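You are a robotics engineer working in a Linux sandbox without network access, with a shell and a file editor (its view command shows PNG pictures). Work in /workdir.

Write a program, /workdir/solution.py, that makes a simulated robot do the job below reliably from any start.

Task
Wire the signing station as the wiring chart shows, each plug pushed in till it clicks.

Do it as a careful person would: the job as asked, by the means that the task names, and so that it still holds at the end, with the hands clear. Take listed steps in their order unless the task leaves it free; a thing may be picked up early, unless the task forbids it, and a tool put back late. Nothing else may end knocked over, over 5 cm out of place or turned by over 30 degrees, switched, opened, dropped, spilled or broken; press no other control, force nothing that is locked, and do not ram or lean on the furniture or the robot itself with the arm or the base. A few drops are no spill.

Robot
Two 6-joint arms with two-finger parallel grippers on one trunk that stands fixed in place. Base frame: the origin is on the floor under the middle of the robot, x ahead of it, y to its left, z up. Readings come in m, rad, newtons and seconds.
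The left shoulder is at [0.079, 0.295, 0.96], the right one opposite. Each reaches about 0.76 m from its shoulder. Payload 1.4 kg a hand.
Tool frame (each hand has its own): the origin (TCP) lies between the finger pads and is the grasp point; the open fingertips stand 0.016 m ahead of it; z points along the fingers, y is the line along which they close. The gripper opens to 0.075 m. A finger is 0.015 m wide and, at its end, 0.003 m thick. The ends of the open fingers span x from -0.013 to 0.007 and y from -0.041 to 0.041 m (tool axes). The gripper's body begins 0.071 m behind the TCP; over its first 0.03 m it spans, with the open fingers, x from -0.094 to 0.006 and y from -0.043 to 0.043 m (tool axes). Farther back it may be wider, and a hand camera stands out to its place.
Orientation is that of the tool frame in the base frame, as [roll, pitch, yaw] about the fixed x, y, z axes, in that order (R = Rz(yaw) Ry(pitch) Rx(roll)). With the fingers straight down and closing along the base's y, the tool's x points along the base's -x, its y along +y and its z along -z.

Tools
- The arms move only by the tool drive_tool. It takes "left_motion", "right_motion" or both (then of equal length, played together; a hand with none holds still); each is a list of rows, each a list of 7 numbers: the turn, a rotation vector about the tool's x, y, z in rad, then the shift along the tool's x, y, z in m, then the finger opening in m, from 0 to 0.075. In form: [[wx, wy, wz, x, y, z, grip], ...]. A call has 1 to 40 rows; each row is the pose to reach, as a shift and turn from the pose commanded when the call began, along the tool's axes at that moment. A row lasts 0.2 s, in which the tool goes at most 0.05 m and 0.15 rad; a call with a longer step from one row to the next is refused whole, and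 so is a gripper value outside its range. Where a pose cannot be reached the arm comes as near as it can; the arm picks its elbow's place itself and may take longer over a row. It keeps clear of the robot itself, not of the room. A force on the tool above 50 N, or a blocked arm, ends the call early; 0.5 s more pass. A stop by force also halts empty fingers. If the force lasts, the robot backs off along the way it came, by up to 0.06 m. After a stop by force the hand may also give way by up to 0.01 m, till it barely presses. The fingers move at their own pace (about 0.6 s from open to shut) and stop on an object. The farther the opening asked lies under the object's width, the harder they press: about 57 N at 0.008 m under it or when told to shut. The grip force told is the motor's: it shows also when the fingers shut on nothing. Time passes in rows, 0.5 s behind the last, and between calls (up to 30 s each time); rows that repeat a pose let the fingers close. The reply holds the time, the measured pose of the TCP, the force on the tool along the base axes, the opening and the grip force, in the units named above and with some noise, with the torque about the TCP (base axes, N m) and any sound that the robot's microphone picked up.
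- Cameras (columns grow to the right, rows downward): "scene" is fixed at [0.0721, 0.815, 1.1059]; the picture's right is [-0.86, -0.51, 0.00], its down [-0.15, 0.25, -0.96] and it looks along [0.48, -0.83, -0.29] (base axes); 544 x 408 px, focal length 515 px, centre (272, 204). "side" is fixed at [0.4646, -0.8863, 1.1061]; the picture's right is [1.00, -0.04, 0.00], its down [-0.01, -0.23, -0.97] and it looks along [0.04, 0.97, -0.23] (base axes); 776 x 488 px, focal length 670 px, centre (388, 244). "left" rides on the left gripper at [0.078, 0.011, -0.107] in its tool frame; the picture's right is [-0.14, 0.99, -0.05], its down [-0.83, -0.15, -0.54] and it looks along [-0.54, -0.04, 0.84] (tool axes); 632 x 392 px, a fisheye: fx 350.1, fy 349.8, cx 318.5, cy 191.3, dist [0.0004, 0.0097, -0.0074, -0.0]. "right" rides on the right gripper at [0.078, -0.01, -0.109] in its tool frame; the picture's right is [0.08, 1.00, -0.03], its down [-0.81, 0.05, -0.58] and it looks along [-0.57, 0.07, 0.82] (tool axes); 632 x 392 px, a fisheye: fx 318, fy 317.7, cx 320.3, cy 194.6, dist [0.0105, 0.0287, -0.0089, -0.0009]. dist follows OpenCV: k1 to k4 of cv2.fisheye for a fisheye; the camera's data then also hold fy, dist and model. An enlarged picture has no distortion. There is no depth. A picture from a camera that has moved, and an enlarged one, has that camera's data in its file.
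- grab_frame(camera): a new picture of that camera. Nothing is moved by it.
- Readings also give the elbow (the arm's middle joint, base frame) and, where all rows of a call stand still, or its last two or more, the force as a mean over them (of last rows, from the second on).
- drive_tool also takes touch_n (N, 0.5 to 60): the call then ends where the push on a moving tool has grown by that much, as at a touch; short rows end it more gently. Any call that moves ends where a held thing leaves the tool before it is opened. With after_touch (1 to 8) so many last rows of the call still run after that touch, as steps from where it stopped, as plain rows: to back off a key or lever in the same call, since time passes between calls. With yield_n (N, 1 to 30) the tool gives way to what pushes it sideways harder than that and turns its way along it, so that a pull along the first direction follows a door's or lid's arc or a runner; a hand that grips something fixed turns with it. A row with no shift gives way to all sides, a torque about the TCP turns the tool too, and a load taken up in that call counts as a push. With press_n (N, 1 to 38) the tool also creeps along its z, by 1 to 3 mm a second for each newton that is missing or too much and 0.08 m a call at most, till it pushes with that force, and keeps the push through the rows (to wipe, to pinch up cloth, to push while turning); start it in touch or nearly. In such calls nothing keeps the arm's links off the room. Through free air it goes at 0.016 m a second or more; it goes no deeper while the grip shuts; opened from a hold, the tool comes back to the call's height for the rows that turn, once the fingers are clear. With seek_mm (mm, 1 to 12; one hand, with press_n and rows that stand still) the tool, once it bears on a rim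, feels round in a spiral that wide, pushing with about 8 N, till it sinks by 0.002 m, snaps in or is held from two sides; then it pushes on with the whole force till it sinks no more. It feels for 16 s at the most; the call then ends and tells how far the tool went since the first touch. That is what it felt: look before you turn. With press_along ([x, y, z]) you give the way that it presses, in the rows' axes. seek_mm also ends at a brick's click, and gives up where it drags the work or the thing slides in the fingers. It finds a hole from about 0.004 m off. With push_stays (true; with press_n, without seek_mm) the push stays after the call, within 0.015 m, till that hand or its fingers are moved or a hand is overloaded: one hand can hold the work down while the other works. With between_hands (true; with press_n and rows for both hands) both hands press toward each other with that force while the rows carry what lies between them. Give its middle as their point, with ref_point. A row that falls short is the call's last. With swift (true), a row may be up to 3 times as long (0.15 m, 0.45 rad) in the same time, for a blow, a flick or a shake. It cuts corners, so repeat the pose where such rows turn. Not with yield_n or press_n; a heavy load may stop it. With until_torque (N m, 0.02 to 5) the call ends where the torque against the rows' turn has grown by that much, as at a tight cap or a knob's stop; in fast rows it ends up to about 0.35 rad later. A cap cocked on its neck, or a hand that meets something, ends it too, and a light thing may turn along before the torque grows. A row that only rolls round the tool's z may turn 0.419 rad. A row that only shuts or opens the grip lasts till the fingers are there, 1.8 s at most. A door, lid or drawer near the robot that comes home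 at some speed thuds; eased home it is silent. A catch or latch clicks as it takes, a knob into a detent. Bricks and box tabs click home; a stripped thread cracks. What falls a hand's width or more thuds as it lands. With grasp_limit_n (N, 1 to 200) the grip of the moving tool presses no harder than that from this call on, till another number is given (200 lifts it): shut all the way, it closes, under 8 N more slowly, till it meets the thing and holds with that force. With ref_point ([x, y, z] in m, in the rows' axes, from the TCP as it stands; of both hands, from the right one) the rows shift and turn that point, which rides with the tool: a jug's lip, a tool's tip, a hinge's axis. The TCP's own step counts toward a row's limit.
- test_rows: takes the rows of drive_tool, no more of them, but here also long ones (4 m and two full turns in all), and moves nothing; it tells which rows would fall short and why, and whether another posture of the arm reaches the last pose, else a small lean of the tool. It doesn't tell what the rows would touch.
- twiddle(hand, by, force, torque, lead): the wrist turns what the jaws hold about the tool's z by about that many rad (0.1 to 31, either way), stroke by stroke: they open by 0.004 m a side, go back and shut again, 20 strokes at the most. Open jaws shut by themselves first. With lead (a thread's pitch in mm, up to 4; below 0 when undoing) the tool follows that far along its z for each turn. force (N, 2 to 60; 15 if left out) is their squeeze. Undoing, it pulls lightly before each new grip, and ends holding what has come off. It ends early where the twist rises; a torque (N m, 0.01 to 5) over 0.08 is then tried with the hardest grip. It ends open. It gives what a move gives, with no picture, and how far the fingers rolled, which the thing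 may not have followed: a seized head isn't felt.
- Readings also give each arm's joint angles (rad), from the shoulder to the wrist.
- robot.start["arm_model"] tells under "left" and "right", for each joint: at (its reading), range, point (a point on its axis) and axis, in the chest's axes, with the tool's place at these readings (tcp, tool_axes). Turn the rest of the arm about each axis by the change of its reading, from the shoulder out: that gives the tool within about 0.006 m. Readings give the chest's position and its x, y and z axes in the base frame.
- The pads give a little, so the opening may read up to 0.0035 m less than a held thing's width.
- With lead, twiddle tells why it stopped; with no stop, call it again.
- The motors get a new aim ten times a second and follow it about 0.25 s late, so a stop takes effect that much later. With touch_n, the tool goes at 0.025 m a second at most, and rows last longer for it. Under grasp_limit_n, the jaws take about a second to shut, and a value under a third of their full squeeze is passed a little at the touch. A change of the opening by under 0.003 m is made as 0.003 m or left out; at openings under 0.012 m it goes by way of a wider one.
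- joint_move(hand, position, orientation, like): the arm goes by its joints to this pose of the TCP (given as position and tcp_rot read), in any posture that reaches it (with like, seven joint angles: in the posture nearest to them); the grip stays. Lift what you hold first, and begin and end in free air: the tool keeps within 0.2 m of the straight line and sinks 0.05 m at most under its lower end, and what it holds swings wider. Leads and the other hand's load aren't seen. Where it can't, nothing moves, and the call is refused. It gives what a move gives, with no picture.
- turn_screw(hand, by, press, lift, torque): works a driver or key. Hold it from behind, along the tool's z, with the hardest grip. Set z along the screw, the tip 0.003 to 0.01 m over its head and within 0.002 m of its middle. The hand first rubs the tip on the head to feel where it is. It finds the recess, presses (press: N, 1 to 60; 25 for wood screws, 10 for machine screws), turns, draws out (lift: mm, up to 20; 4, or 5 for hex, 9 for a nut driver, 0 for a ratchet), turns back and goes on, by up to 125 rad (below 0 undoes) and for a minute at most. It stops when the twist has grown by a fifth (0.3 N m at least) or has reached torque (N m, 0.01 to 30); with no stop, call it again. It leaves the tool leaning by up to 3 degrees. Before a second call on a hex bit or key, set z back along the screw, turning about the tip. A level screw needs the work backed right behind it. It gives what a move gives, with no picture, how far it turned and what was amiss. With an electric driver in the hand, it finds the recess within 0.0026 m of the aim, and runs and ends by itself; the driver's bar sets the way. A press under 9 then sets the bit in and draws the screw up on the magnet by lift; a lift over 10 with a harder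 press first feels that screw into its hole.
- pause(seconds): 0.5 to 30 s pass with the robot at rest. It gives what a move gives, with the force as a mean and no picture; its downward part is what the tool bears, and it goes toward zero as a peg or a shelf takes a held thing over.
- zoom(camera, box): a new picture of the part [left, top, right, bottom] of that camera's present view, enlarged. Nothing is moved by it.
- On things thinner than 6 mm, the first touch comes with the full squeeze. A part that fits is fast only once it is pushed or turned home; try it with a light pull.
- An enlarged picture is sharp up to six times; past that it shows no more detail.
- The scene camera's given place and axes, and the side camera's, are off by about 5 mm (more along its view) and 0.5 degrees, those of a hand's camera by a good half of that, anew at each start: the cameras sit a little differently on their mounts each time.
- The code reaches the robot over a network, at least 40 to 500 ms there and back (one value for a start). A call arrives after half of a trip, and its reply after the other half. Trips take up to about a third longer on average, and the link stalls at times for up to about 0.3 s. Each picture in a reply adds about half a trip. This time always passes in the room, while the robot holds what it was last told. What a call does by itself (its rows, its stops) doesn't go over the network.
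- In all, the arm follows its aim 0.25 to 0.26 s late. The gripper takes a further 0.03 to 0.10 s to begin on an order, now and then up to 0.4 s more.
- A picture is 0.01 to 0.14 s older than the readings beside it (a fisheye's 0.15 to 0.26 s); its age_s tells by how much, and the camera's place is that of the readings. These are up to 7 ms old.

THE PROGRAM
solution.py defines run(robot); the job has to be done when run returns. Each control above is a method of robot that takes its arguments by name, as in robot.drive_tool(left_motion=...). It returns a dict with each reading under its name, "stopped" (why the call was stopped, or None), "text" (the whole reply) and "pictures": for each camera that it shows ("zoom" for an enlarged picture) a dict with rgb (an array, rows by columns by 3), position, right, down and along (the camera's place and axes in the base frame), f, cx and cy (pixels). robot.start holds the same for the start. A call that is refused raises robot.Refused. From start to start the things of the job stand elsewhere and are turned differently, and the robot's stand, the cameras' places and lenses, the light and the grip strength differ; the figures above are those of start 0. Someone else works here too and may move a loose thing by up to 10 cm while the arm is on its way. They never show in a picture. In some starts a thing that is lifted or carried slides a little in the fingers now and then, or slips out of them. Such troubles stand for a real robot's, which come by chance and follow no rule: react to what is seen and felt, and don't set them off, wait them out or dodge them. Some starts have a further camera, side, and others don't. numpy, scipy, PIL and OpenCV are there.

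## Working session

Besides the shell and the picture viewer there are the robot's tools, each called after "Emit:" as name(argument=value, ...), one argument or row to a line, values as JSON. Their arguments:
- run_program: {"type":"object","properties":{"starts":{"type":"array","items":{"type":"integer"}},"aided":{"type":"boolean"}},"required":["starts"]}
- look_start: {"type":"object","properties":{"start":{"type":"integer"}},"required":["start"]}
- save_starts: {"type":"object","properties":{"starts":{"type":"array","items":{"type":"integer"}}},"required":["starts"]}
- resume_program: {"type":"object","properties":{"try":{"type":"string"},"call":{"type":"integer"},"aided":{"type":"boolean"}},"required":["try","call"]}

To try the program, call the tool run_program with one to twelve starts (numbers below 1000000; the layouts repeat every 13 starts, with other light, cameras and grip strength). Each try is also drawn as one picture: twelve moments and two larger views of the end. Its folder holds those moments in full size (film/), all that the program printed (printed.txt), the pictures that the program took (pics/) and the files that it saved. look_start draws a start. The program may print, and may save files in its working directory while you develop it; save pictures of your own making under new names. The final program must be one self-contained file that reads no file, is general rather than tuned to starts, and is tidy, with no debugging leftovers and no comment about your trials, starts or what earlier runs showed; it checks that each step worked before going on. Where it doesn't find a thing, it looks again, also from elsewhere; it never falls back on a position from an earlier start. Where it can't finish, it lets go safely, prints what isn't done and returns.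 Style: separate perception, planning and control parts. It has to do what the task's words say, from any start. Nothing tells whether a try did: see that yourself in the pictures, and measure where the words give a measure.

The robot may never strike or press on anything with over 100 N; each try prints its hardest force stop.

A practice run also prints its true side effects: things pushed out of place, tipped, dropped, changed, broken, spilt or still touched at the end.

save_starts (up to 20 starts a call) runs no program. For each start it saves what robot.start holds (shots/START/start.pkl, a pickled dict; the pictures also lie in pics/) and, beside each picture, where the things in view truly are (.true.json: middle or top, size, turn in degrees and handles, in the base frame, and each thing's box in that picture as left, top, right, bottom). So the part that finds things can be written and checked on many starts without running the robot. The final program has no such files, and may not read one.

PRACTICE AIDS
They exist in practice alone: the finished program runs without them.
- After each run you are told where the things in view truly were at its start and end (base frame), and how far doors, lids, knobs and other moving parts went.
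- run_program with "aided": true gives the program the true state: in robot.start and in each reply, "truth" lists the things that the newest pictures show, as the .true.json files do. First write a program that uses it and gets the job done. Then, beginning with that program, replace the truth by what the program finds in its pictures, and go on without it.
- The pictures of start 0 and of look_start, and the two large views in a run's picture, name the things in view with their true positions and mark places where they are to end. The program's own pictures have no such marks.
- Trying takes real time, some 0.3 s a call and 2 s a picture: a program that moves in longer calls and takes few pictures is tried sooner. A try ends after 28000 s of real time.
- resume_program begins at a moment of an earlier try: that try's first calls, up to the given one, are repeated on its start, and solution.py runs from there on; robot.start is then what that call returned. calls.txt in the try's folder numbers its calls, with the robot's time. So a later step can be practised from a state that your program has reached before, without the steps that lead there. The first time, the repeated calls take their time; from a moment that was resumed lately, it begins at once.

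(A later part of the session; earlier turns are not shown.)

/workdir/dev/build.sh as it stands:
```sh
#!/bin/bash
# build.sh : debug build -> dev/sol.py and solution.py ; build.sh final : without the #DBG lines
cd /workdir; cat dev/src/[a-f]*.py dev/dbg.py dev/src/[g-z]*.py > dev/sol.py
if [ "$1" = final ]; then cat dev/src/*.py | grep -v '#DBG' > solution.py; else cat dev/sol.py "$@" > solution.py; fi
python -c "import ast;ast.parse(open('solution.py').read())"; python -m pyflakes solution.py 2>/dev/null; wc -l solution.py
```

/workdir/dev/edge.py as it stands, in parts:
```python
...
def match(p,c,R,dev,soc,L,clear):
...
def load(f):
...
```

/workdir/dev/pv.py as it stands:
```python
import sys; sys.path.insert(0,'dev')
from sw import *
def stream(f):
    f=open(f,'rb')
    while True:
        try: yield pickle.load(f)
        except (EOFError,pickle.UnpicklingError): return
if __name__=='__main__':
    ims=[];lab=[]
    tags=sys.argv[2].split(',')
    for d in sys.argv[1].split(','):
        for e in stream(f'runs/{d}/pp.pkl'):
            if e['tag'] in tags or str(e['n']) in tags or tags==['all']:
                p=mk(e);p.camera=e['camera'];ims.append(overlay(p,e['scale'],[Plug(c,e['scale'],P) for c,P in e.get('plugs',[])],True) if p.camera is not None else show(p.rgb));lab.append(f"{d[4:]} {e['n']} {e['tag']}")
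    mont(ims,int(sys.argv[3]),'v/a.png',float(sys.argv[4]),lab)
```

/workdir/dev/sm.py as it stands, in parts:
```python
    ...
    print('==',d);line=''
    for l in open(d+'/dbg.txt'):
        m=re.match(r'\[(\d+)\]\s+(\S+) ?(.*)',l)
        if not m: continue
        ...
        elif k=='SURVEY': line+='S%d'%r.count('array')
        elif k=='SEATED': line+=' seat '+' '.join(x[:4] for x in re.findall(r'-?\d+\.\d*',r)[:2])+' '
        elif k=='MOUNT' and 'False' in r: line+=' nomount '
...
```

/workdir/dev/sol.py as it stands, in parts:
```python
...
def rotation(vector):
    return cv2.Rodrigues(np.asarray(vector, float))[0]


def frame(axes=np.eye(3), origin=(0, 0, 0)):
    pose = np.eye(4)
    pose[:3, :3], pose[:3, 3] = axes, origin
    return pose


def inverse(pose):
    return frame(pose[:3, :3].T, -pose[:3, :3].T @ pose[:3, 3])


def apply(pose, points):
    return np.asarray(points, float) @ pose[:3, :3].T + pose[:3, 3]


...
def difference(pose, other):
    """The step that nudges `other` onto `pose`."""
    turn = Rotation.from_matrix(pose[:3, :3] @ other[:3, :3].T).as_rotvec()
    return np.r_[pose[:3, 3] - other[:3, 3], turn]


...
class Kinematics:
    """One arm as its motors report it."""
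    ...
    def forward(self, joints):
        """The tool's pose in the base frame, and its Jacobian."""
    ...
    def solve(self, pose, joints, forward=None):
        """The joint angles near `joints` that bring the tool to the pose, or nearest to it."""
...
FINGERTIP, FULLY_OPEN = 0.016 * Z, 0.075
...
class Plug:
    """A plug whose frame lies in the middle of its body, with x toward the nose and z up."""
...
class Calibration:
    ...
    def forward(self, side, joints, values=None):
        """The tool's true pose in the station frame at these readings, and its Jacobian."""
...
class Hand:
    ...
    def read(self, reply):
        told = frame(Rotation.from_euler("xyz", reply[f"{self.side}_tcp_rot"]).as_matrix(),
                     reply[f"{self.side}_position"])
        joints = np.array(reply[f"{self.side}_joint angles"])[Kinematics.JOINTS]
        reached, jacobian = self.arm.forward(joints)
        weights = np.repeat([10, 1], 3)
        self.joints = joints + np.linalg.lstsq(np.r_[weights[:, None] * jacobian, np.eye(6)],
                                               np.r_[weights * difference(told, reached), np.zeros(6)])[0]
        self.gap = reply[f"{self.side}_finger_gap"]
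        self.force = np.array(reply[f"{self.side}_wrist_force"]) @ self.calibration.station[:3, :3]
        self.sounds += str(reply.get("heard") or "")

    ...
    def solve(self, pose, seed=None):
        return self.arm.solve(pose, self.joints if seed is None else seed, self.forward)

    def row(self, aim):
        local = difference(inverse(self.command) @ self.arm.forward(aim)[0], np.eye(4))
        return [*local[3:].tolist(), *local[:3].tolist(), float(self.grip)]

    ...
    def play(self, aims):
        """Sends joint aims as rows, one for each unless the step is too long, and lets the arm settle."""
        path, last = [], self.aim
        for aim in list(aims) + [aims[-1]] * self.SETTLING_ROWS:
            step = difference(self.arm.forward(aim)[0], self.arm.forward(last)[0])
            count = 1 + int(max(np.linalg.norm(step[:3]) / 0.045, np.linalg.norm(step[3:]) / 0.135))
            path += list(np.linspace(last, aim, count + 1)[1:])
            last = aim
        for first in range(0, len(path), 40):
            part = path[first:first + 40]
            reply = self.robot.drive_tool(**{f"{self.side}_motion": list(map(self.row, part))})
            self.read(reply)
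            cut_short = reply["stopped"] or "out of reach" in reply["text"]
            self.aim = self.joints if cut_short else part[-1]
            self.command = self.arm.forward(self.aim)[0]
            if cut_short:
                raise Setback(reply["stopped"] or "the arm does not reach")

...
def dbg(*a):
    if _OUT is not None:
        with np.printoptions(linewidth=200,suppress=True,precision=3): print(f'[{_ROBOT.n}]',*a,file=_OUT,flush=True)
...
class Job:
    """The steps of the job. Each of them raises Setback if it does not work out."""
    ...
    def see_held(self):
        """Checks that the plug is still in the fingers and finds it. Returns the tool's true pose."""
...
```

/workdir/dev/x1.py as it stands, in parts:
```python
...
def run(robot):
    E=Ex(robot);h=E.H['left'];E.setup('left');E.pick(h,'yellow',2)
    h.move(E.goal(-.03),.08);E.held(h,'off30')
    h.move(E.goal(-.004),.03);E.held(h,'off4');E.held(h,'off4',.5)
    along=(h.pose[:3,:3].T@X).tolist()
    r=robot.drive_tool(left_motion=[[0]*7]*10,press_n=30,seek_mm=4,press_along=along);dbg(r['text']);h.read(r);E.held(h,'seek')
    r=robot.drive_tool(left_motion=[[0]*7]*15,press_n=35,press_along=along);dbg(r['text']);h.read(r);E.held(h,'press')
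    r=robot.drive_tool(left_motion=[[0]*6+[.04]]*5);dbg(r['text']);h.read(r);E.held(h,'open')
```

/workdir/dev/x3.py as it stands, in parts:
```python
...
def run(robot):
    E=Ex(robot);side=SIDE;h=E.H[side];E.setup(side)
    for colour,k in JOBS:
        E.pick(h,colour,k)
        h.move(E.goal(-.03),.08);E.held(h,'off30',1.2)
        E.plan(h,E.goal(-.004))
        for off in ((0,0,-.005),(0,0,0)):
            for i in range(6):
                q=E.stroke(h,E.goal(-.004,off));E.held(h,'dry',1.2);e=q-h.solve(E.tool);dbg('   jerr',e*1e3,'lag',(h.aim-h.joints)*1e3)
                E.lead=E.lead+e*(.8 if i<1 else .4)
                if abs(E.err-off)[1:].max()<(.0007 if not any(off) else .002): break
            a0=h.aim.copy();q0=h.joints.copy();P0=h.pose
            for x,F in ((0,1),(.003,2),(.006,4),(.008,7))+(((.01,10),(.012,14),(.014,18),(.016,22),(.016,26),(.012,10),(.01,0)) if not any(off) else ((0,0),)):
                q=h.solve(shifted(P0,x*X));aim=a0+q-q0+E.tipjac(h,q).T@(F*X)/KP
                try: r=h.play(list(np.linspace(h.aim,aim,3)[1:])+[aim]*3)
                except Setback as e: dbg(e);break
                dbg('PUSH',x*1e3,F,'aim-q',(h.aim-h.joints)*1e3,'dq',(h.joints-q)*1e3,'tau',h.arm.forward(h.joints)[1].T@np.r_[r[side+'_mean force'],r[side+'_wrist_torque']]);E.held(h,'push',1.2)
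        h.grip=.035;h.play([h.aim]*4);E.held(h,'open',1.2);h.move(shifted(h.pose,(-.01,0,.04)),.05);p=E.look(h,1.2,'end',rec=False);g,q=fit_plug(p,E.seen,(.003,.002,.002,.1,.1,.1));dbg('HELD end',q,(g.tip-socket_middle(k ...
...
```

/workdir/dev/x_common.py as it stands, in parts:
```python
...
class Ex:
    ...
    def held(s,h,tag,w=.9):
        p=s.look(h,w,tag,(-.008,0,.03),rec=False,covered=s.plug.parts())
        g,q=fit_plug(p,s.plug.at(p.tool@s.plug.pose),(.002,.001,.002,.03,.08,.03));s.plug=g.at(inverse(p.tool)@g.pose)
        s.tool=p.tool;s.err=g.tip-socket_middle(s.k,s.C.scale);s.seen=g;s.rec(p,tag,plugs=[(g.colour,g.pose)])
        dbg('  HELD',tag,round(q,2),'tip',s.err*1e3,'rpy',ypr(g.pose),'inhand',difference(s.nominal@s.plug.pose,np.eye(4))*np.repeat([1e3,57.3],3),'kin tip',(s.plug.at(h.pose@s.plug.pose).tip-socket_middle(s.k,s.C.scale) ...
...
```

View /workdir/runs/012_start0/film.png

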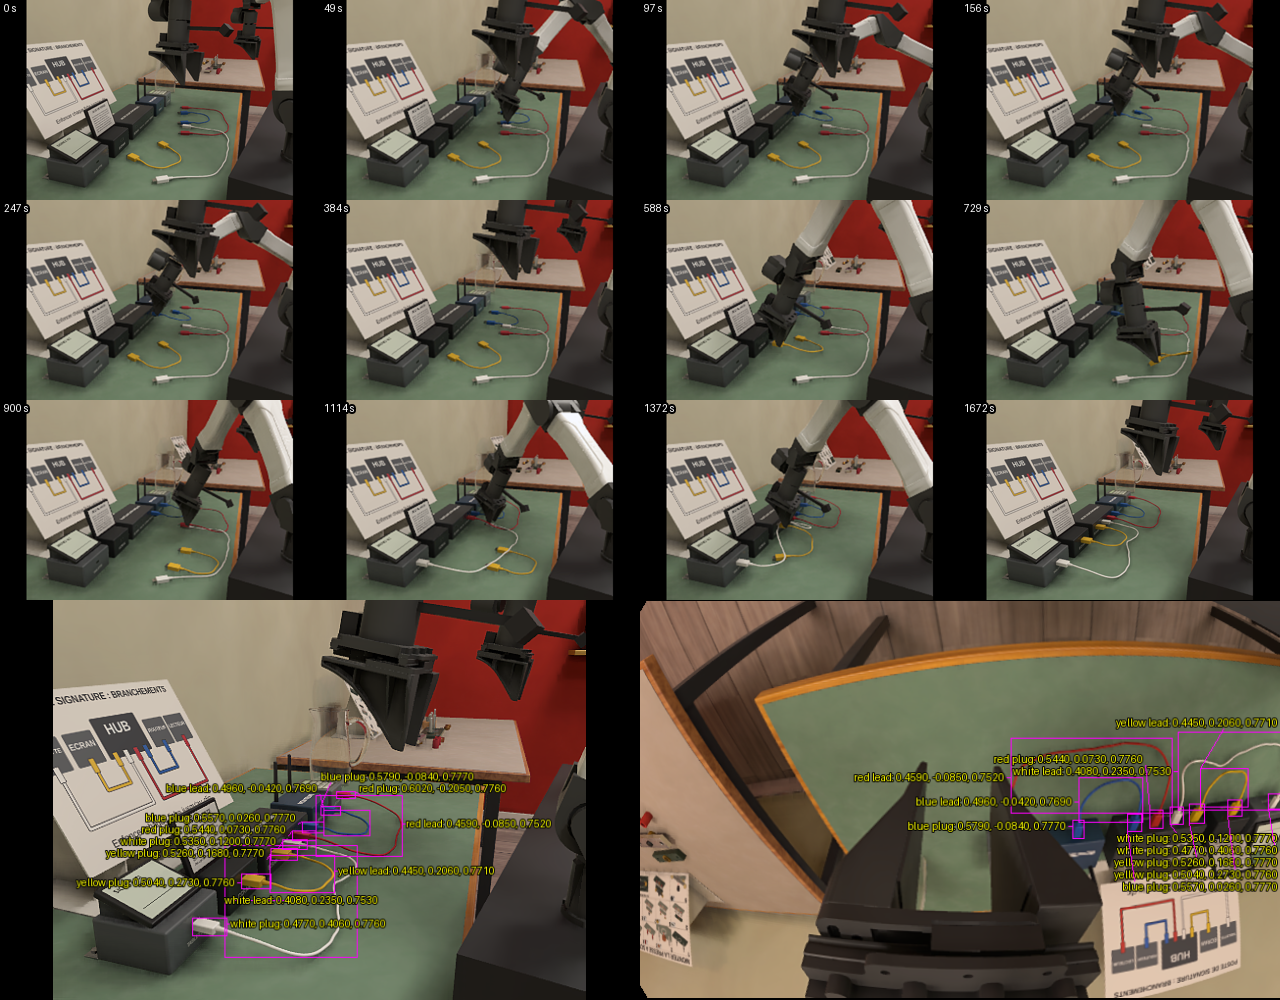

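```bash
cd /workdir && cat > dev/pu.py <<'E'
# pu.py dirs... : one line per push
import sys,re,numpy as np
def nums(s): return [float(x) for x in re.findall(r'-?\d+\.\d*',s)]
f=lambda a:' '.join('%4.1f'%x for x in a)
g=lambda a:' '.join('%2.0f'%x for x in a)
for d in sys.argv[1:]:
    print('==',d);H=[];cur=None;last=''
    for l in open(d+'/dbg.txt'):
        m=re.match(r'\[(\d+)\]\s+(\S+) ?(.*)',l)
        if not m: continue
        n,k,r=m.groups()
        if k=='WIRE': w=r.split();name=w[0][0]+w[1]+w[2][0]
        if k=='look': rims=re.search(r'\[(.*?)\]',r).group(1).replace(', ','')
        if k=='HELD':
            H=nums(r);Hn=n;Hr=rims
            if cur: cur+=' |'+f(H[1:4])
        if k=='PUSH':
            if not cur: cur=f'{Hn:>4} {name} {Hr:4} {H[0]:.1f} ih {g([H[7],H[9],H[11]])} |{f(H[1:4])} {g(H[4:7])}'
            last=r.split()[0]+(' x%.0f'%nums(r)[0] if nums(r) else '')
        if cur and k in('MISSED','SEATED'): print(cur,k[0],last);cur=None
E
python dev/pu.py runs/012_start0 runs/012_start12 runs/012_start7
```

```text
== runs/012_start0
  39 b5r 345  0.9 ih -3  2  3 |-2.7 -0.5 -0.7 -0  0 -0 | 1.1 -0.2  0.6 | 4.2 -0.3  1.0 M 22 x14
  60 b5r 345  1.0 ih -3  2  5 |-3.6 -0.4 -0.6 -0 -1 -0 | 0.7 -0.2  1.0 | 4.0 -0.6  2.9 M 22 x11
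  79 b5r 345  1.0 ih -3  1  4 |-0.8  0.4 -0.6 -0 -1 -0 | 1.6 -0.1  0.9 | 4.4 -0.3  2.1 M 22 x13
 108 b5r 345  1.0 ih -3  2  5 |-2.6 -0.6 -0.4  0  0 -0 | 1.0 -0.2  1.0 | 4.0 -0.4  2.1 M 22 x13
 129 b5r 345  1.0 ih -4  2  7 |-4.0 -0.6 -2.1 -0  0 -0 | 0.2  0.1  0.8 | 3.3 -0.7  2.4 M 22 x10
 158 b5r 34   0.9 ih -4  2  7 |-1.3  0.2  1.2 -1 -2 -0 | 0.2 -0.0  1.4 | 1.7  1.8  0.7 M 22 x9
 212 b5l 3456 1.0 ih -2  1  3 |-2.6  0.3 -0.1  0 -0 -0 | 1.4  0.5  0.8 | 5.0  1.2  2.7 S 25 x20
 255 b6r 6    1.0 ih -2  2  3 |-1.6 -0.1 -0.9  0  2  0 | 1.7 -0.1  0.3 | 7.2 -0.6  1.4 S 16 x16
 291 y1l 12   1.0 ih  0  1  0 |-3.6  0.5 -0.7 -0 -0  0 | 0.8  0.0  0.8 | 3.2  0.0  2.0 M 34 x9
 441 r4l 234  0.8 ih  0  0 -2 |-3.8 -0.1 -0.1 -0 -1  0 | 0.6 -0.2  1.1 | 2.9  0.5  1.9 S 10 x9
 479 r7r 7    0.8 ih -2  2  1 |-2.8  0.1 -0.1 -0 -0 -0 | 1.3 -0.2  1.0 | 5.1 -0.6  0.7 S 13 x12
 510 w0l 0    1.0 ih  2 -0  0 |-2.4  0.3 -0.9 -0  0  0 | 1.9 -0.4  1.0 | 3.6 -0.8  0.8 S 19 x11
 547 w3l 23   1.0 ih -0  1  6 |-3.0 -0.0 -0.7  0 -0 -0 | 0.5 -0.5  0.6 | 2.8 -0.0  0.3 S 16 x13
 592 y2l 2    0.8 ih 10 -4 -0 |-2.6 -0.3 -0.9 -1  0 -1 | 5.5 -1.6  4.6 | 8.0 -1.2  3.2 M 22 x13
 619 y2l 2    0.9 ih 11 -5 -1 |-3.6 -0.5 -0.1 -0  0 -0 | 6.1 -0.5  4.0 | 8.4  0.6  4.1 M 22 x14
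 638 y2l      0.8 ih 10 -4 -0 |-2.2  0.4  0.1  0 -0 -0 | 5.5 -1.1  4.8 | 6.7 -0.9  4.4 M 22 x13
 657 y2l      0.9 ih 10 -4 -0 |-2.3 -1.3  0.5 -0 -0  0 | 5.5 -2.9  4.9 | 7.8 -2.3  4.9 M 22 x13
 688 y2l 2    0.7 ih  7 -3  4 |-3.6 -0.2 -1.8  0  0 -0 | 3.7  0.2  0.6 | 5.5 -1.1 -2.2 M 22 x10
 717 y2l      0.8 ih  8 -4  5 |-2.3  0.1  0.4 -0 -0 -0 | 3.6 -0.4  3.8 | 5.6  0.2  4.5 M 22 x10
 754 y1l 12   1.0 ih -2 -0  1 |-2.1 -0.3 -0.5 -0  0 -0 | 0.7 -1.3  1.0 | 2.9 -0.8  0.4 S 16 x13
 795 y2l 2    1.0 ih -2  1  0 |-2.6 -0.5 -0.9  0  0 -0 | 1.1 -0.4  0.6 | 3.3 -0.1  0.1 S 19 x15
== runs/012_start12
  34 b5r 345  1.0 ih  3  1 -1 |-3.3  0.0 -0.9 -1  0 -0 | 1.4  1.7  1.6 | 1.3  1.8  1.6 M 7
  47 b5r 345  1.0 ih  2  1 -0 |-2.2  0.1 -0.4 -1  0  0 | 2.1  0.2  0.4 | 4.4  0.0  0.2 S 19 x19
  81 b6r 6    0.9 ih -3  1  2 |-2.1  0.2 -0.3  0 -0 -0 | 1.1 -0.4  0.0 | 5.4 -1.0  1.4 M 19 x13
 111 b6r 6    1.0 ih -0 -1  5 |-2.8  0.5 -0.2  0  1  0 | 2.7  0.1  3.4 | 2.1 -1.3  1.3 M 19 x8
 141 b6r 6    0.8 ih -3  0 11 |-3.2  0.3  0.3  0 -1 -0 |-0.3  0.9  2.5 | 0.7  0.6  1.4 M 7
 184 b6r 6    0.8 ih -2 -2 14 |-2.9  0.1 -1.3  0 -2 -1 | 0.3  0.9 -4.4 | 3.4  0.6 -5.1 S 16 x14
 224 y1l 12   1.0 ih  1  1 -1 |-3.2  0.1 -1.1  0  0 -0 | 1.4  0.1  0.6 | 3.6 -0.1  1.5 S 16 x14
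 261 y2l 234  1.0 ih  0  0 -0 |-3.0  0.5 -0.1  0 -0  0 | 1.2  0.8  0.5 | 2.9  0.4  0.3 S 16 x15
 301 r4r 34   1.0 ih -4  1  4 |-2.1 -0.6 -1.2  0 -0 -0 |-1.9 -0.2 -1.0 |-1.8 -0.2 -1.2 M 7
 320 r4r 34   0.9 ih -4  1  8 |-1.4  0.4 -0.9 -0 -0 -0 |-0.4  1.1  2.4 | 0.8 -0.3  2.5 M 7
 335 r4r 34   0.9 ih -4  1  6 |-1.8  1.3  0.1 -0  1  0 |-1.6  1.5  0.0 |-1.0  1.8 -0.3 M 7
 348 r4r 34   1.0 ih -4  1  9 |-1.1 -1.1 -0.6 -0  2  0 |-0.4 -0.6  1.6 | 0.6 -0.8  2.5 M 7
 433 r4r 34   0.9 ih -4  0  1 |-2.4  0.5 -0.3  0  1  0 |-1.2 -0.4  2.3 | 0.9 -0.6  1.7 M 7
 470 r4r 34   0.8 ih -3  1 -3 |-3.1  1.3 -0.3 -0  1  0 |-1.5  1.6 -0.4 |-1.2  2.0 -0.4 M 7
 499 r4r 34   0.9 ih -4  1 -3 |-1.9 -0.4  0.0 -0 -0  1 |-1.0 -0.1  1.7 | 1.1 -0.1  1.6 M 7
 522 r4r 34   0.8 ih -3  1 -6 |-2.5  0.7 -1.5  0  1  0 |-1.3  1.7 -0.0 |-0.8  1.9 -0.2 M 7
 545 r4r 34   1.0 ih -3  1 -3 |-2.6  0.3  0.9  0  1  0 |-1.0  0.7  1.6 | 1.4 -0.2  1.4 M 7
 579 w0l 0    0.8 ih -1  0  1 |-0.9  0.2  0.0 -0 -0 -0 | 1.4  0.3  0.7 | 3.8  0.4  0.4 S 16 x13
 610 w3l 34   1.0 ih  2  0  0 |-2.4  0.3 -0.0 -0 -0  0 | 1.3  0.5  0.3 | 3.4  0.3  0.1 S 19 x16
 647 r4r 4    1.0 ih -4  2  1 |-3.0 -0.2 -0.1  0  0 -0 |-0.7 -0.4  1.7 | 1.9 -2.8  0.5 S 16 x12
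 684 r7r 7    0.7 ih -2  1  1 |-2.0  0.4  0.2  0  0 -0 | 1.5 -0.5  1.0 | 3.8 -0.7  1.1 S 19 x15
== runs/012_start7
  45 b5r 345  1.0 ih -2  1  3 |-3.0 -0.3  0.3  0 -1  0 |-0.3  0.3  1.1 | 0.4  0.2  1.1 M 7
  58 b5r 34   1.0 ih -2  1  3 |-3.6  0.2 -0.8  0  1  0 |-0.4  0.4  1.0 | 0.3  0.1  1.1 M 7
  79 b5r 34   1.0 ih -2  1  3 |-2.5  1.1  0.2 -0 -1 -0 |-0.3 -0.3  1.0 | 0.1 -0.1  1.2 M 7
  92 b5r 345  0.9 ih -2  1  3 |-2.3 -1.3 -0.6 -0  0  0 |-0.5 -0.3  1.0 | 0.1 -0.1  1.1 M 7
 107 b5r 345  1.0 ih -2  1  3 |-2.9 -0.5 -1.6 -0 -1  0 |-0.1  0.4  0.9 | 0.1  0.2  1.1 M 7
 120 b5r 34   1.0 ih -2  1  2 |-2.9  0.4  1.3 -0 -1 -0 |-0.3 -0.2  1.1 | 1.0 -0.1  1.3 M 7
 154 b5l 3456 0.7 ih -4  2  2 |-2.2  0.1 -0.4  0  0  0 |-0.5 -0.1  1.1 | 1.8  0.2  1.1 S 25 x19
 197 b6l 67   0.9 ih  2  1  0 |-2.5 -0.2 -0.6 -0  1 -0 | 4.1  0.2  0.1 |10.8  0.9  1.5 S 16 x23
 228 y1l 12   1.0 ih  1  1 -0 |-2.7 -0.3 -0.5 -0 -0 -0 | 0.0 -0.5  0.8 | 2.3 -0.1  1.8 S 19 x14
 264 y2l 234  0.9 ih -1 -0  0 |-1.9 -0.2  0.1 -0  0 -0 | 0.1 -0.8  0.9 | 1.4  0.2  2.5 M 7
 285 y2l 234  0.9 ih -1  0  0 |-3.9  0.7 -0.4 -0 -1  0 |-0.2 -0.8  1.1 | 1.4  0.2  2.5 M 7
 306 y2l 234  1.0 ih -2  0  0 |-4.5  0.1 -0.9 -0 -1 -0 |-0.1 -0.8  1.0 | 1.4  0.2  2.7 M 7
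 327 y2l 234  0.9 ih -1  0 -0 |-2.3 -0.5 -0.2 -0  0 -0 |-0.7 -1.1  1.2 | 1.3  0.2  2.6 M 7
 354 y2l 234  0.9 ih -2  0 -0 |-2.4 -0.4 -2.1 -0  1 -0 |-0.9 -1.0 -1.0 |-0.8 -1.1 -2.1 M 7
 367 y2l 234  1.0 ih -2  0  0 |-1.8 -0.2  0.6  0 -0  0 | 0.1 -0.8  1.0 | 1.3  0.2  2.7 M 7
 398 y2l 234  0.9 ih -1  0  0 |-2.3  0.3  0.1 -0 -0 -0 | 0.2 -0.6  0.9 | 1.9  0.0  2.3 M 22 x11
 461 y2l 234  0.9 ih -1  0  1 |-2.3 -0.7 -0.1 -0 -0 -0 |-0.1 -1.2  0.9 | 2.0 -0.0  1.8 S 19 x14
 503 r7r 7    0.9 ih  1  2 -2 |-2.2 -0.4 -0.7  1  1  0 | 3.1 -0.4 -0.0 | 6.2  0.2 -1.1 M 19 x11
 527 r7r 7    0.9 ih  1  2  1 |-2.7  0.6  0.1 -0 -0  0 | 2.4  0.7  2.1 | 4.9 -0.6  1.0 M 19 x11
 559 r7r 7    1.0 ih  1  1  4 |-5.6  0.0  0.4  1  1 -0 | 1.7  0.8  4.3 | 1.9  0.7  3.4 M 19 x6
 583 r7r 7    1.0 ih  1  1  4 |-1.8 -0.6 -0.4  0  2  1 | 3.0 -0.1  0.4 | 4.2 -0.4  0.5 M 19 x9
 609 r7r 7    1.0 ih  2 -1  9 |-1.3  0.5 -0.7  0 -0  0 | 3.5  0.9  2.5 | 6.3  0.0 -0.4 S 16 x16
 659 r4l 34   0.9 ih -1  1 -1 |-3.0  0.8 -0.9 -2  1 -0 |-0.3 -0.9  1.2 | 0.1 -0.9  1.0 M 7
 680 r4l 34   0.8 ih -2  2 -1 |-2.9 -0.2 -0.7 -0  0 -0 |-2.1 -0.3 -0.5 |-1.8 -0.2 -0.7 M 7
 709 r4l 34   0.8 ih -2  2 -1 |-1.7 -0.1 -0.1 -0 -1 -0 |-1.7 -0.1 -0.1 |-1.1 -0.1 -0.3 M 7
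 734 r4l 34   0.7 ih -2  2 -2 |-3.1 -0.7 -0.7  0 -1 -0 |-1.4 -1.7  0.5 |-1.0 -1.6  0.4 M 7
 749 r4l 34   0.9 ih -2  3 -7 |-1.6  0.1 -1.5 -0 -1  0 |-1.5  0.1 -1.5 |-1.3  0.2 -1.6 M 7
 772 r4l 34   0.7 ih -2  2 -3 |-2.4  0.5  0.2 -1 -1  0 |-1.1  0.1  1.4 | 1.3  1.4  2.9 M 7
 807 r4l 34   0.9 ih -2 -0 -1 |-2.8 -0.4 -0.2 -1  1 -0 | 0.0  0.2  1.2 | 1.3  0.2  2.1 M 7
 824 r4l 34   1.0 ih -3  1  0 |-2.8  0.3  0.3 -0 -0  0 |-0.5 -1.4  0.2 | 0.1 -1.3 -0.0 M 7
 851 r4l 34   0.9 ih -4  1  7 |-3.4  0.5 -0.8 -1  1  0 |-0.7 -0.4  1.5 | 1.1  0.6  1.9 M 7
 894 r4l 34   0.9 ih -4  1  6 |-3.7  0.3 -1.8 -0 -0 -0 |-1.1  0.5  2.3 | 0.1  0.9  3.0 M 7
 923 r4l 3    0.8 ih -4  0  6 |-0.5 -0.2  1.5 -3  2  0 | 0.4 -0.4  1.2 | 2.8  0.4  1.4 M 22 x10
 970 w3l 34   0.8 ih -3 -1  4 |-3.3 -0.2 -0.7 -0 -0  0 | 0.3 -0.4  0.8 | 1.7 -0.4  0.6 M 22 x11
1037 w3l 34   0.8 ih -3 -1  4 |-1.2 -0.9  0.1 -0  0 -0 | 0.1 -0.9  0.8 | 2.1 -0.4  0.5 S 16 x13
1100 r4l 4    1.0 ih -5 -0  0 |-3.1  0.1 -0.0 -0  0  0 |-0.8  2.2  1.3 | 2.2  3.0  1.2 S 16 x13
```

```bash
cd /workdir && export OMP_NUM_THREADS=1 OPENBLAS_NUM_THREADS=1 && cat > dev/bl.py <<'E'
import sys; sys.path.insert(0,'dev')
from pv import *
def replay(run):
    L=list(stream(f'runs/{run}/log.pkl'));K={s:Kinematics(L[0],s) for s in ('left','right')};C={s:K[s].tool for s in K}
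    for n,(name,kw,r) in enumerate(L[1:],1):
        if name!='drive_tool' or not isinstance(r,dict): continue
        s='left' if 'left_motion' in kw else 'right';row=kw[s+'_motion'][-1];cmd=C[s]@frame(rotation(row[:3]),row[3:6])
        q=np.array(r[s+'_joint angles'])[Kinematics.JOINTS];P,J=K[s].forward(q);a=K[s].solve(cmd,q)
        C[s]=P if r['stopped'] or 'out of reach' in r['text'] else cmd
        yield n,s,kw,r,q,a,P,J,cmd
if __name__=='__main__':
    R=[range(int(a.split('-')[0]),int(a.split('-')[-1])+1) for a in sys.argv[2:]]
    for n,s,kw,r,q,a,P,J,cmd in replay(sys.argv[1]):
        if any(n in x for x in R):
            e=difference(cmd,P);F=r.get(s+'_mean force',r[s+'_wrist_force'])
            print(n,r['time_s'],'a-q',((a-q)*1e3).round().astype(int),'err %.0f %.2f'%(np.linalg.norm(e[:3])*1e3,np.linalg.norm(e[3:])),'p',(P[:3,3]*1e3).round(1),'F',np.round(F,1),'t4 %.2f'%(J.T@np.r_[F,r[s+'_wrist_torque']])[3],'q4 %.3f'%q[3],(r['stopped'] or '')[11:16],r.get('heard',''))
E
python dev/bl.py 012_start0 40-54 297-310 516-522; grep -m1 blocked runs/012_start0/dbg.txt
```

```text
40 82.6 a-q [ -6  18 -15 -12  -7 -11] err 7 0.01 p [535.7  17.7 784. ] F [-2.8 -1.1  0.1] t4 0.72 q4 0.688  
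41 84.7 a-q [ -9  25 -33 -21   3 -12] err 11 0.03 p [538.6  19.1 785.2] F [-7.2 -4.1  0.4] t4 1.86 q4 0.691  
43 87.8 a-q [-15  23 -39 -74  15  -8] err 27 0.09 p [540.2  18.7 785.6] F [-7.8 -3.1  1.5] t4 1.85 q4 0.716  
44 89.8 a-q [ -22   18  -55 -132   34  -12] err 49 0.17 p [543.3  18.9 785.3] F [-10.2  -3.8   1.8] t4 2.39 q4 0.719  
46 93.3 a-q [ -32   11  -58 -210   52  -13] err 73 0.26 p [544.2  19.5 786.3] F [-14.9  -5.7   1.6] t4 3.58 q4 0.744  
47 95.3 a-q [ -41    8  -72 -276   69  -10] err 97 0.35 p [546.8  19.5 786.5] F [-20.1  -7.2   1.4] t4 4.74 q4 0.764  
48 97.4 a-q [ -49    8  -90 -343   91   -9] err 122 0.44 p [547.9  19.7 787.1] F [-21.2  -6.8   1.2] t4 5.15 q4 0.784  
49 99.6 a-q [ -54   -5  -84 -412  110  -10] err 143 0.52 p [550.7  19.6 788. ] F [-22.9  -6.7   0.9] t4 5.52 q4 0.787  
50 101.6 a-q [ -62  -12  -93 -477  126  -10] err 167 0.60 p [551.3  19.5 788.1] F [-23.1  -6.    0.4] t4 5.53 q4 0.785  
51 103.5 a-q [ -74   -2 -134 -542  156   -5] err 196 0.71 p [544.9  19.2 787. ] F [-24.4  -5.9   0.7] t4 5.48 q4 0.784 row 4 
52 105.9 a-q [ -4 -17  55 -79  17   1] err 9 0.05 p [543.4  19.7 785.5] F [0.5 2.4 4.9] t4 -0.80 q4 0.754  
53 107.9 a-q [  4 -14  61 -22   6   4] err 14 0.02 p [542.9  19.3 785.1] F [1.4 1.2 4.2] t4 -0.80 q4 0.719  
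54 110.0 a-q [ 8 -7 55 51 -7  5] err 32 0.10 p [540.9  21.2 784.7] F [4.9 3.3 3.4] t4 -1.67 q4 0.665  
298 614.1 a-q [ -16  -11  -87 -216   31   -7] err 98 0.32 p [490.7 272.1 787.4] F [-15.   -2.    2.1] t4 3.37 q4 0.225  
299 616.1 a-q [ -20  -17 -104 -277   46   -3] err 124 0.40 p [493.9 272.6 787.8] F [-15.3  -2.8   1.1] t4 3.72 q4 0.218  
300 618.2 a-q [ -24  -24 -117 -345   59   -4] err 150 0.49 p [494.8 272.5 788.2] F [-19.6  -3.2   1.1] t4 4.56 q4 0.216  
301 620.2 a-q [ -28  -31 -132 -415   73   -4] err 177 0.58 p [495.  272.5 788.3] F [-22.7  -3.7   0.7] t4 5.36 q4 0.215  
302 622.4 a-q [ -32  -37 -146 -482   86   -4] err 203 0.67 p [496.  272.4 788.5] F [-23.1  -4.7   0.1] t4 5.68 q4 0.211  
303 624.9 a-q [ -36  -44 -164 -571  101   -3] err 235 0.79 p [490.6 272.7 786.6] F [-6.4 -0.6  0. ] t4 1.48 q4 0.229  
304 627.1 a-q [ -40  -51 -177 -639  114   -3] err 260 0.88 p [491.8 272.6 787.2] F [-10.4  -1.    0.3] t4 2.42 q4 0.227  
305 629.2 a-q [ -45  -61 -181 -719  126   -6] err 285 0.97 p [493.1 272.5 788. ] F [-15.5  -1.2   2.4] t4 3.49 q4 0.236  
306 631.2 a-q [ -49  -74 -179 -807  140  -10] err 309 1.07 p [494.6 272.3 788.6] F [-19.8  -1.7   4.1] t4 4.36 q4 0.253  
307 635.1 a-q [ -32   36 -202 -487   82   23] err 196 0.66 p [314.7 262.5 772. ] F [ 1.4  0.2 -0.6] t4 -0.39 q4 0.672  
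308 637.2 a-q [ -31   34 -203 -493   85   28] err 198 0.67 p [292.3 261.7 774.3] F [ 2.1  0.1 -1.6] t4 -0.64 q4 0.717  
309 639.3 a-q [ -32   50 -201 -507   87   34] err 196 0.67 p [272.1 260.7 782.3] F [ 2.   0.6 -1.7] t4 -0.60 q4 0.768  
310 642.6 a-q [ -44   62 -236 -487   78   32] err 203 0.67 p [284.2 260.1 782.6] F [-2.1 -0.2  0.9] t4 0.54 q4 0.780  
517 1080.3 a-q [   4   16  -61 -258   15   -4] err 86 0.30 p [463.9 400.4 790.2] F [-15.4  -3.4   2.6] t4 3.55 q4 0.195  
518 1082.4 a-q [   5   12  -81 -326   13   -4] err 113 0.40 p [465.4 400.8 790.4] F [-17.7  -3.8   2.5] t4 4.14 q4 0.192  
519 1084.4 a-q [   6    5  -95 -398   10   -4] err 139 0.49 p [466.6 401.2 791.1] F [-20.   -4.3   1.8] t4 4.83 q4 0.190  
520 1086.5 a-q [   7   -2 -108 -469    8   -6] err 165 0.58 p [468.1 401.4 791.8] F [-22.5  -5.4   1.4] t4 5.55 q4 0.187  
521 1088.4 a-q [   8  -13 -127 -539   -1   -5] err 195 0.68 p [466.6 402.2 789.3] F [-22.6  -5.4   0.1] t4 5.45 q4 0.183 row 4 snap
522 1090.4 a-q [  3  34  -9 -24  17  -4] err 11 0.02 p [466.4 402.3 788.9] F [-6.9 -1.5  5.9] t4 1.14 q4 0.202  
[51] REPLY drive_tool {'stopped': 'stopped in row 4 (right hand): the arm was blocked; the commanded pose is now the measured one', 'stopped in row 4 (right hand)': 'the arm was blocked; the commanded pose is now the measured one'}
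```

```bash
cd /workdir && export OMP_NUM_THREADS=1 OPENBLAS_NUM_THREADS=1 && cat > dev/bl2.py <<'E'
import sys,re; sys.path.insert(0,'dev')
from bl import *
f=lambda a:' '.join('%4.1f'%x for x in a)
for run in sys.argv[1:]:
    D={e[0]:e for e in replay(run)};name='';P0=None;out=[]
    for l in open(f'runs/{run}/dbg.txt'):
        m=re.match(r'\[(\d+)\]\s+(\S+) ?(.*)',l)
        if not m: continue
        n,k,r=m.groups();n=int(n)
        if k=='WIRE': w=r.split();name=w[0][0]+w[1]+w[2][0]
        if k=='look': yaw=float(re.findall(r'-?\d+\.\d*',r)[-2]);R=rotation(yaw*Z)
        if k=='PUSH':
            F=float(r.split()[0])
            if F==1: P0=D[max(i for i in D if i<n)][6];out=[]
            P=D[n][6];d=(apply(P,FINGERTIP)-apply(P0,FINGERTIP))@R*1e3;w=np.degrees(difference(P,P0)[3:]@R)
            out.append(f'F{F:2.0f} {f(d)} /{f(w)}')
            if 'snap' in r: print(run[9:],n,name,'az%4.0f'%np.degrees(D[n][4][0]+yaw),out[3],'|',out[-2],'|',out[-1][:18])
E
python dev/bl2.py 012_start0 012_start12 012_start7 012_start3; python - <<'E'
import sys; sys.path.insert(0,'dev')
from pv import *
L=list(stream('runs/012_start0/log.pkl'))
print([l for l in L[303][2]['text'].split('\n') if not l.startswith(('left_','right_','chest'))],[l for l in L[302][2]['text'].split('\n') if not l.startswith(('left_','right_','chest'))])
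E
```

```text
0 224 b5l az  43 F 7  9.9  0.8  1.6 / 0.1 -0.2  0.0 | F22 18.1  2.1  3.7 / 0.5 -0.5  0.4 | F25 23.3  1.7  4.1
0 264 b6r az  35 F 7 10.3 -1.0  3.0 /-0.1 -0.5  0.1 | F13 16.4 -1.3  4.3 /-0.1 -0.9  0.0 | F16 18.7 -2.4  4.2
0 448 r4l az  38 F 7  9.5  1.8  3.2 / 0.4 -0.2  0.3 | F 7  9.5  1.8  3.2 / 0.4 -0.2  0.3 | F10 13.4  0.8  3.3
0 487 r7r az  22 F 7  8.1 -0.6  1.9 /-0.1 -0.2 -0.2 | F10 11.1  0.4  3.3 /-0.1 -0.6 -0.0 | F13 16.0  0.3  3.9
0 556 w3l az  35 F 7  7.9  0.4  3.2 / 0.2  0.1  0.1 | F13 13.5  1.0  3.3 / 0.1 -0.3  0.2 | F16 16.7  0.4  4.3
0 763 y1l az  15 F 7  7.5 -0.0  3.4 / 0.2  0.1 -0.0 | F13 11.9  0.3  3.9 / 0.1 -0.4 -0.0 | F16 16.4  0.2  4.3
0 805 y2l az  28 F 7  7.0  0.0  2.7 / 0.1  0.1 -0.4 | F16 14.9  0.1  4.5 /-0.2 -0.9 -0.1 | F19 18.0  0.6  4.6
12 57 b5r az  33 F 7  8.9 -0.6  2.5 /-0.2 -0.4 -0.1 | F16 16.7 -2.0  4.4 /-0.3 -0.8 -0.4 | F19 21.5 -2.3  4.4
12 193 b6r az  22 F 7 11.1 -1.6  4.0 /-0.2 -0.7 -0.2 | F13 16.8 -1.9  5.2 /-0.3 -1.0 -0.2 | F16 20.8 -2.2  6.6
12 233 y1l az  19 F 7  8.4  0.8  2.6 / 0.0 -0.6  0.1 | F13 13.3  1.5  2.7 / 0.1 -0.8  0.2 | F16 17.5  1.1  3.6
12 270 y2l az  32 F 7  8.2  1.4  1.3 / 0.4  0.1 -0.1 | F13 13.1  1.6  2.0 / 0.1 -0.2 -0.1 | F16 18.0  1.5  2.7
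12 588 w0l az   1 F 7  6.6  0.4  2.5 /-0.1  0.4 -0.2 | F13 11.8  0.4  2.8 /-0.1 -0.2 -0.2 | F16 14.6  0.3  3.3
12 620 w3l az  36 F 7  7.7  1.9  1.1 / 0.2 -0.1 -0.1 | F16 15.3  2.6  2.0 / 0.2 -0.7  0.2 | F19 18.9  3.0  2.7
12 656 r4r az  39 F 7  5.4 -1.4  2.1 /-0.3  0.5  0.3 | F13 11.9 -3.0  3.4 /-0.3 -0.1  0.0 | F16 14.5 -3.2  3.7
12 694 r7r az   5 F 7  6.5 -0.0  1.7 / 0.1  0.3 -0.2 | F16 13.1  0.5  4.2 / 0.1 -0.5 -0.2 | F19 16.1  0.3  4.5
7 166 b5l az  34 F 7  7.4  1.6  3.6 / 0.3 -0.3  0.2 | F22 15.9  3.6  4.8 / 0.6 -0.8  0.1 | F25 21.3  4.2  5.4
7 206 b6l az  44 F 7 13.8  2.1  1.8 /-0.3 -0.8  0.5 | F13 20.0  3.2  2.8 / 0.1 -1.0  0.5 | F16 24.1  3.9  2.5
7 238 y1l az   3 F 7  6.6 -0.1  2.3 / 0.1 -0.0 -0.2 | F16 13.7  0.0  3.8 / 0.1 -0.7 -0.2 | F19 16.4 -0.1  4.0
7 471 y2l az  18 F 7  6.8  0.3  3.0 / 0.4  0.5 -0.1 | F16 14.2  0.8  4.5 / 0.2 -0.6  0.1 | F19 16.4  1.0  4.9
7 618 r7r az  22 F 7  9.1 -1.2  3.0 /-0.3 -0.4 -0.0 | F13 14.8 -2.5  5.1 /-0.4 -1.0 -0.2 | F16 17.8 -3.1  4.6
7 1046 w3l az  25 F 7  5.0  1.8  2.6 / 0.6  0.3 -0.3 | F13 10.2  2.1  3.4 / 0.6 -0.1 -0.2 | F16 13.7  2.0  4.2
7 1109 r4l az  29 F 7  7.4  1.0  3.2 / 0.3 -0.3 -0.4 | F13 11.9  2.2  3.6 / 0.3 -0.4 -0.3 | F16 16.4  2.3  4.4
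3 52 b5l az  41 F 7  7.6  2.4  1.8 / 0.7  0.2 -0.2 | F19 17.7  5.7  3.6 / 1.1 -0.2  0.3 | F22 21.8  5.6  3.5
3 90 b6r az  43 F 7 11.2 -0.9  1.0 /-0.1 -0.9  0.0 | F13 16.4 -1.4  2.6 /-0.2 -1.4  0.0 | F16 20.6 -1.4  3.3
3 211 y1l az  12 F 7  6.2  0.3  2.0 / 0.1  0.1 -0.1 | F13 11.4  0.2  3.6 / 0.2 -0.3 -0.1 | F16 14.4 -0.8  4.6
3 249 y2l az  26 F 7  7.0  1.0  3.1 / 0.3  0.0 -0.0 | F16 13.8  1.8  4.5 / 0.4 -0.2  0.1 | F19 17.1  2.7  5.1
3 291 r7r az  31 F 7  7.9 -0.7  3.6 / 0.1 -0.2  0.1 | F13 13.0 -1.6  3.7 / 0.1 -0.2  0.3 | F16 16.3 -2.0  4.2
3 505 w0l az  -8 F 7  5.4 -0.7  2.5 /-0.2  0.4  0.1 | F19 10.8 -2.3  4.6 /-0.4 -0.3 -0.0 | F22 16.7 -3.2  5.8
3 566 r4l az  37 F 7  6.9  2.0  2.0 / 0.8  0.1 -0.1 | F13 12.7  3.0  3.2 / 0.9 -0.2  0.1 | F16 16.4  3.9  3.6
['time_s: 624.9', "left joints allow a turn about the tool's z of: [2.443, -1.745]", 'stops so far: 6'] ['time_s: 622.4', "left joints allow a turn about the tool's z of: [2.269, -1.745]", 'stops so far: 6']
```

```bash
cd /workdir && cat > dev/x_resume.py <<'E'
def _stream(f):
    f=open(f,'rb')
    while True:
        try: yield _pk.load(f)
        except EOFError: return
def resumed(robot,cands):
    "the Job as it stood at a recorded picture (run, call)"
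    rgb=np.asarray(robot.start['pictures']['zoom']['rgb'],float);best=[]
    for run_,n in cands:
        e=next(e for e in _stream(f'/workdir/runs/{run_}/pp.pkl') if e['n']==n);best.append((abs(e['data']['rgb']-rgb).mean(),run_,n,e))
    _,run_,n,e=min(best,key=lambda b:b[0]);L=list(_stream(f'/workdir/runs/{run_}/log.pkl'));robot.start=L[0];job=Job(robot);C=job.calibration;C.state,C.spread=e['state'],e['spread']
    last={}
    for o in _stream(f'/workdir/runs/{run_}/pp.pkl'):
        if o['n']>n: break
        last[o['side']]=o['mount']
    for h in job.hands:
        h.mount=last[h.side]
        for name,kw,r in L[1:n+1]:
            if name=='drive_tool' and h.side+'_motion' in kw:
                row=kw[h.side+'_motion'][-1];h.read(r);h.grip=row[6]
                h.command=h.arm.forward(h.joints)[0] if r['stopped'] or 'out of reach' in r['text'] else h.command@frame(rotation(row[:3]),row[3:6]);h.aim=h.arm.solve(h.command,h.joints)
        if h.side==e['side']: job.hand=h;h.joints=e['joints']
    job.wiring="white yellow yellow white red blue blue red".split();job.seated={k:Plug(c,C.scale,P) for k,(c,P) in e['seated'].items()}
    if e['tag']=='held': c,P=e['plugs'][0];job.held=Plug(c,C.scale,e['mount']@inverse(e['camera'])@P)
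    dbg('RESUMED',run_,n);return job
E
cat > dev/x4.py <<'E'
FLEX=np.array([1/1000,1/1000,1/800,1/400,1/400,1/400])
@_wrap
def run(robot):
    job=resumed(robot,[('012_start7',45),('012_start0',39),('012_start7',264)]);h=job.hand
    tip=job.held.tip;P0,q0,lead=h.pose,h.joints,h.aim-h.joints;t0=apply(P0,tip)
    def press(x,F,turn=(0,0,0),side=(0,0)):
        R=rotation(np.radians(turn))@P0[:3,:3];goal=h.solve(frame(R,t0+x*X-R@tip),q0);P,J=h.forward(goal);f=np.r_[F,side]
        aim=goal+lead+J.T@np.r_[f,np.cross(P[:3,:3]@tip,f)]*(1/h.STIFFNESS+FLEX);h.sounds=''
        h.play(np.linspace(h.aim,aim,3)[1:]);dbg('W',x*1e3,F,turn,side,'tip',((apply(h.pose,tip)-t0)*1e3).round(1),'rot',np.degrees(difference(h.pose,P0)[3:]).round(1),'F',h.force.round(0),h.sounds)
    job.see_held()
    for x,F in((0,1),(.003,2),(.006,4),(.008,6)): press(x,F)
    job.see_held()
    for a in (2,4,2,0,-2,-4,-2,0): press(.008,6,(0,a,0))
    job.see_held()
    for a in (2,4,0,-2,-4,0): press(.008,6,(0,0,a))
    for a in (2,4,0,-2,-4,0): press(.008,6,(a,0,0))
    job.see_held()
    for s in ((0,3),(0,-3),(0,0),(2,0),(-2,0),(0,0)): press(.008,6,side=s)
    job.see_held()
    for F in (8,10,12,14,16,18,20):
        done=False
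        for t in ((0,0,0),(0,2,0),(0,0,2),(0,-2,0),(0,0,-2)):
            press(.011,F,t);done=done or 'snap' in h.sounds
        if done: break
    job.see_held()
E
dev/build.sh dev/x_resume.py dev/x4.py
```

```text
1428 solution.py
```

Emit:
resume_program(
  try="012_start7",
  call=45,
)

```text
start 7: the program ran to its end; ended at 185 s after 71 calls; force stops 0; side effects: sd blue lead a is still touched; picture: runs/013_start7/film.png
truly, at the start (base frame, m): white lead middle [0.323, 0.366, 0.747]; white plug middle [0.341, 0.181, 0.75], turned -114.0 degrees; white plug middle [0.484, 0.414, 0.75], turned -152.0 degrees; yellow lead middle [0.356, 0.306, 0.747]; yellow plug middle [0.397, 0.238, 0.75], turned -105.0 degrees; yellow plug middle [0.448, 0.327, 0.75], turned -108.0 degrees; red lead middle [0.306, -0.072, 0.747]; red plug middle [0.402, 0.119, 0.75], turned -61.0 degrees; red plug middle [0.409, -0.155, 0.75], turned -42.0 degrees; blue lead middle [0.351, 0.027, 0.748]; blue plug middle [0.443, 0.038, 0.751], turned -122.0 degrees; blue plug middle [0.385, -0.058, 0.751], turned -120.0 degrees
truly, at the end (base frame, m): white lead middle [0.323, 0.366, 0.747]; white plug middle [0.341, 0.181, 0.75], turned -114.0 degrees; white plug middle [0.484, 0.414, 0.75], turned -152.0 degrees; yellow lead middle [0.356, 0.306, 0.747]; yellow plug middle [0.397, 0.238, 0.75], turned -105.0 degrees; yellow plug middle [0.448, 0.327, 0.75], turned -108.0 degrees; red lead middle [0.306, -0.072, 0.747]; red plug middle [0.402, 0.119, 0.75], turned -61.0 degrees; red plug middle [0.409, -0.155, 0.75], turned -42.0 degrees; blue lead middle [0.408, 0.011, 0.757]; blue plug middle [0.513, 0.06, 0.781], turned -80.0 degrees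; blue plug middle [0.414, -0.093, 0.751], turned -142.0 degrees; wiring chart middle [0.788, 0.188, 0.899], turned -84.0 degrees; cream cleaner middle [0.744, -0.236, 0.852], turned 148.0 degrees
```

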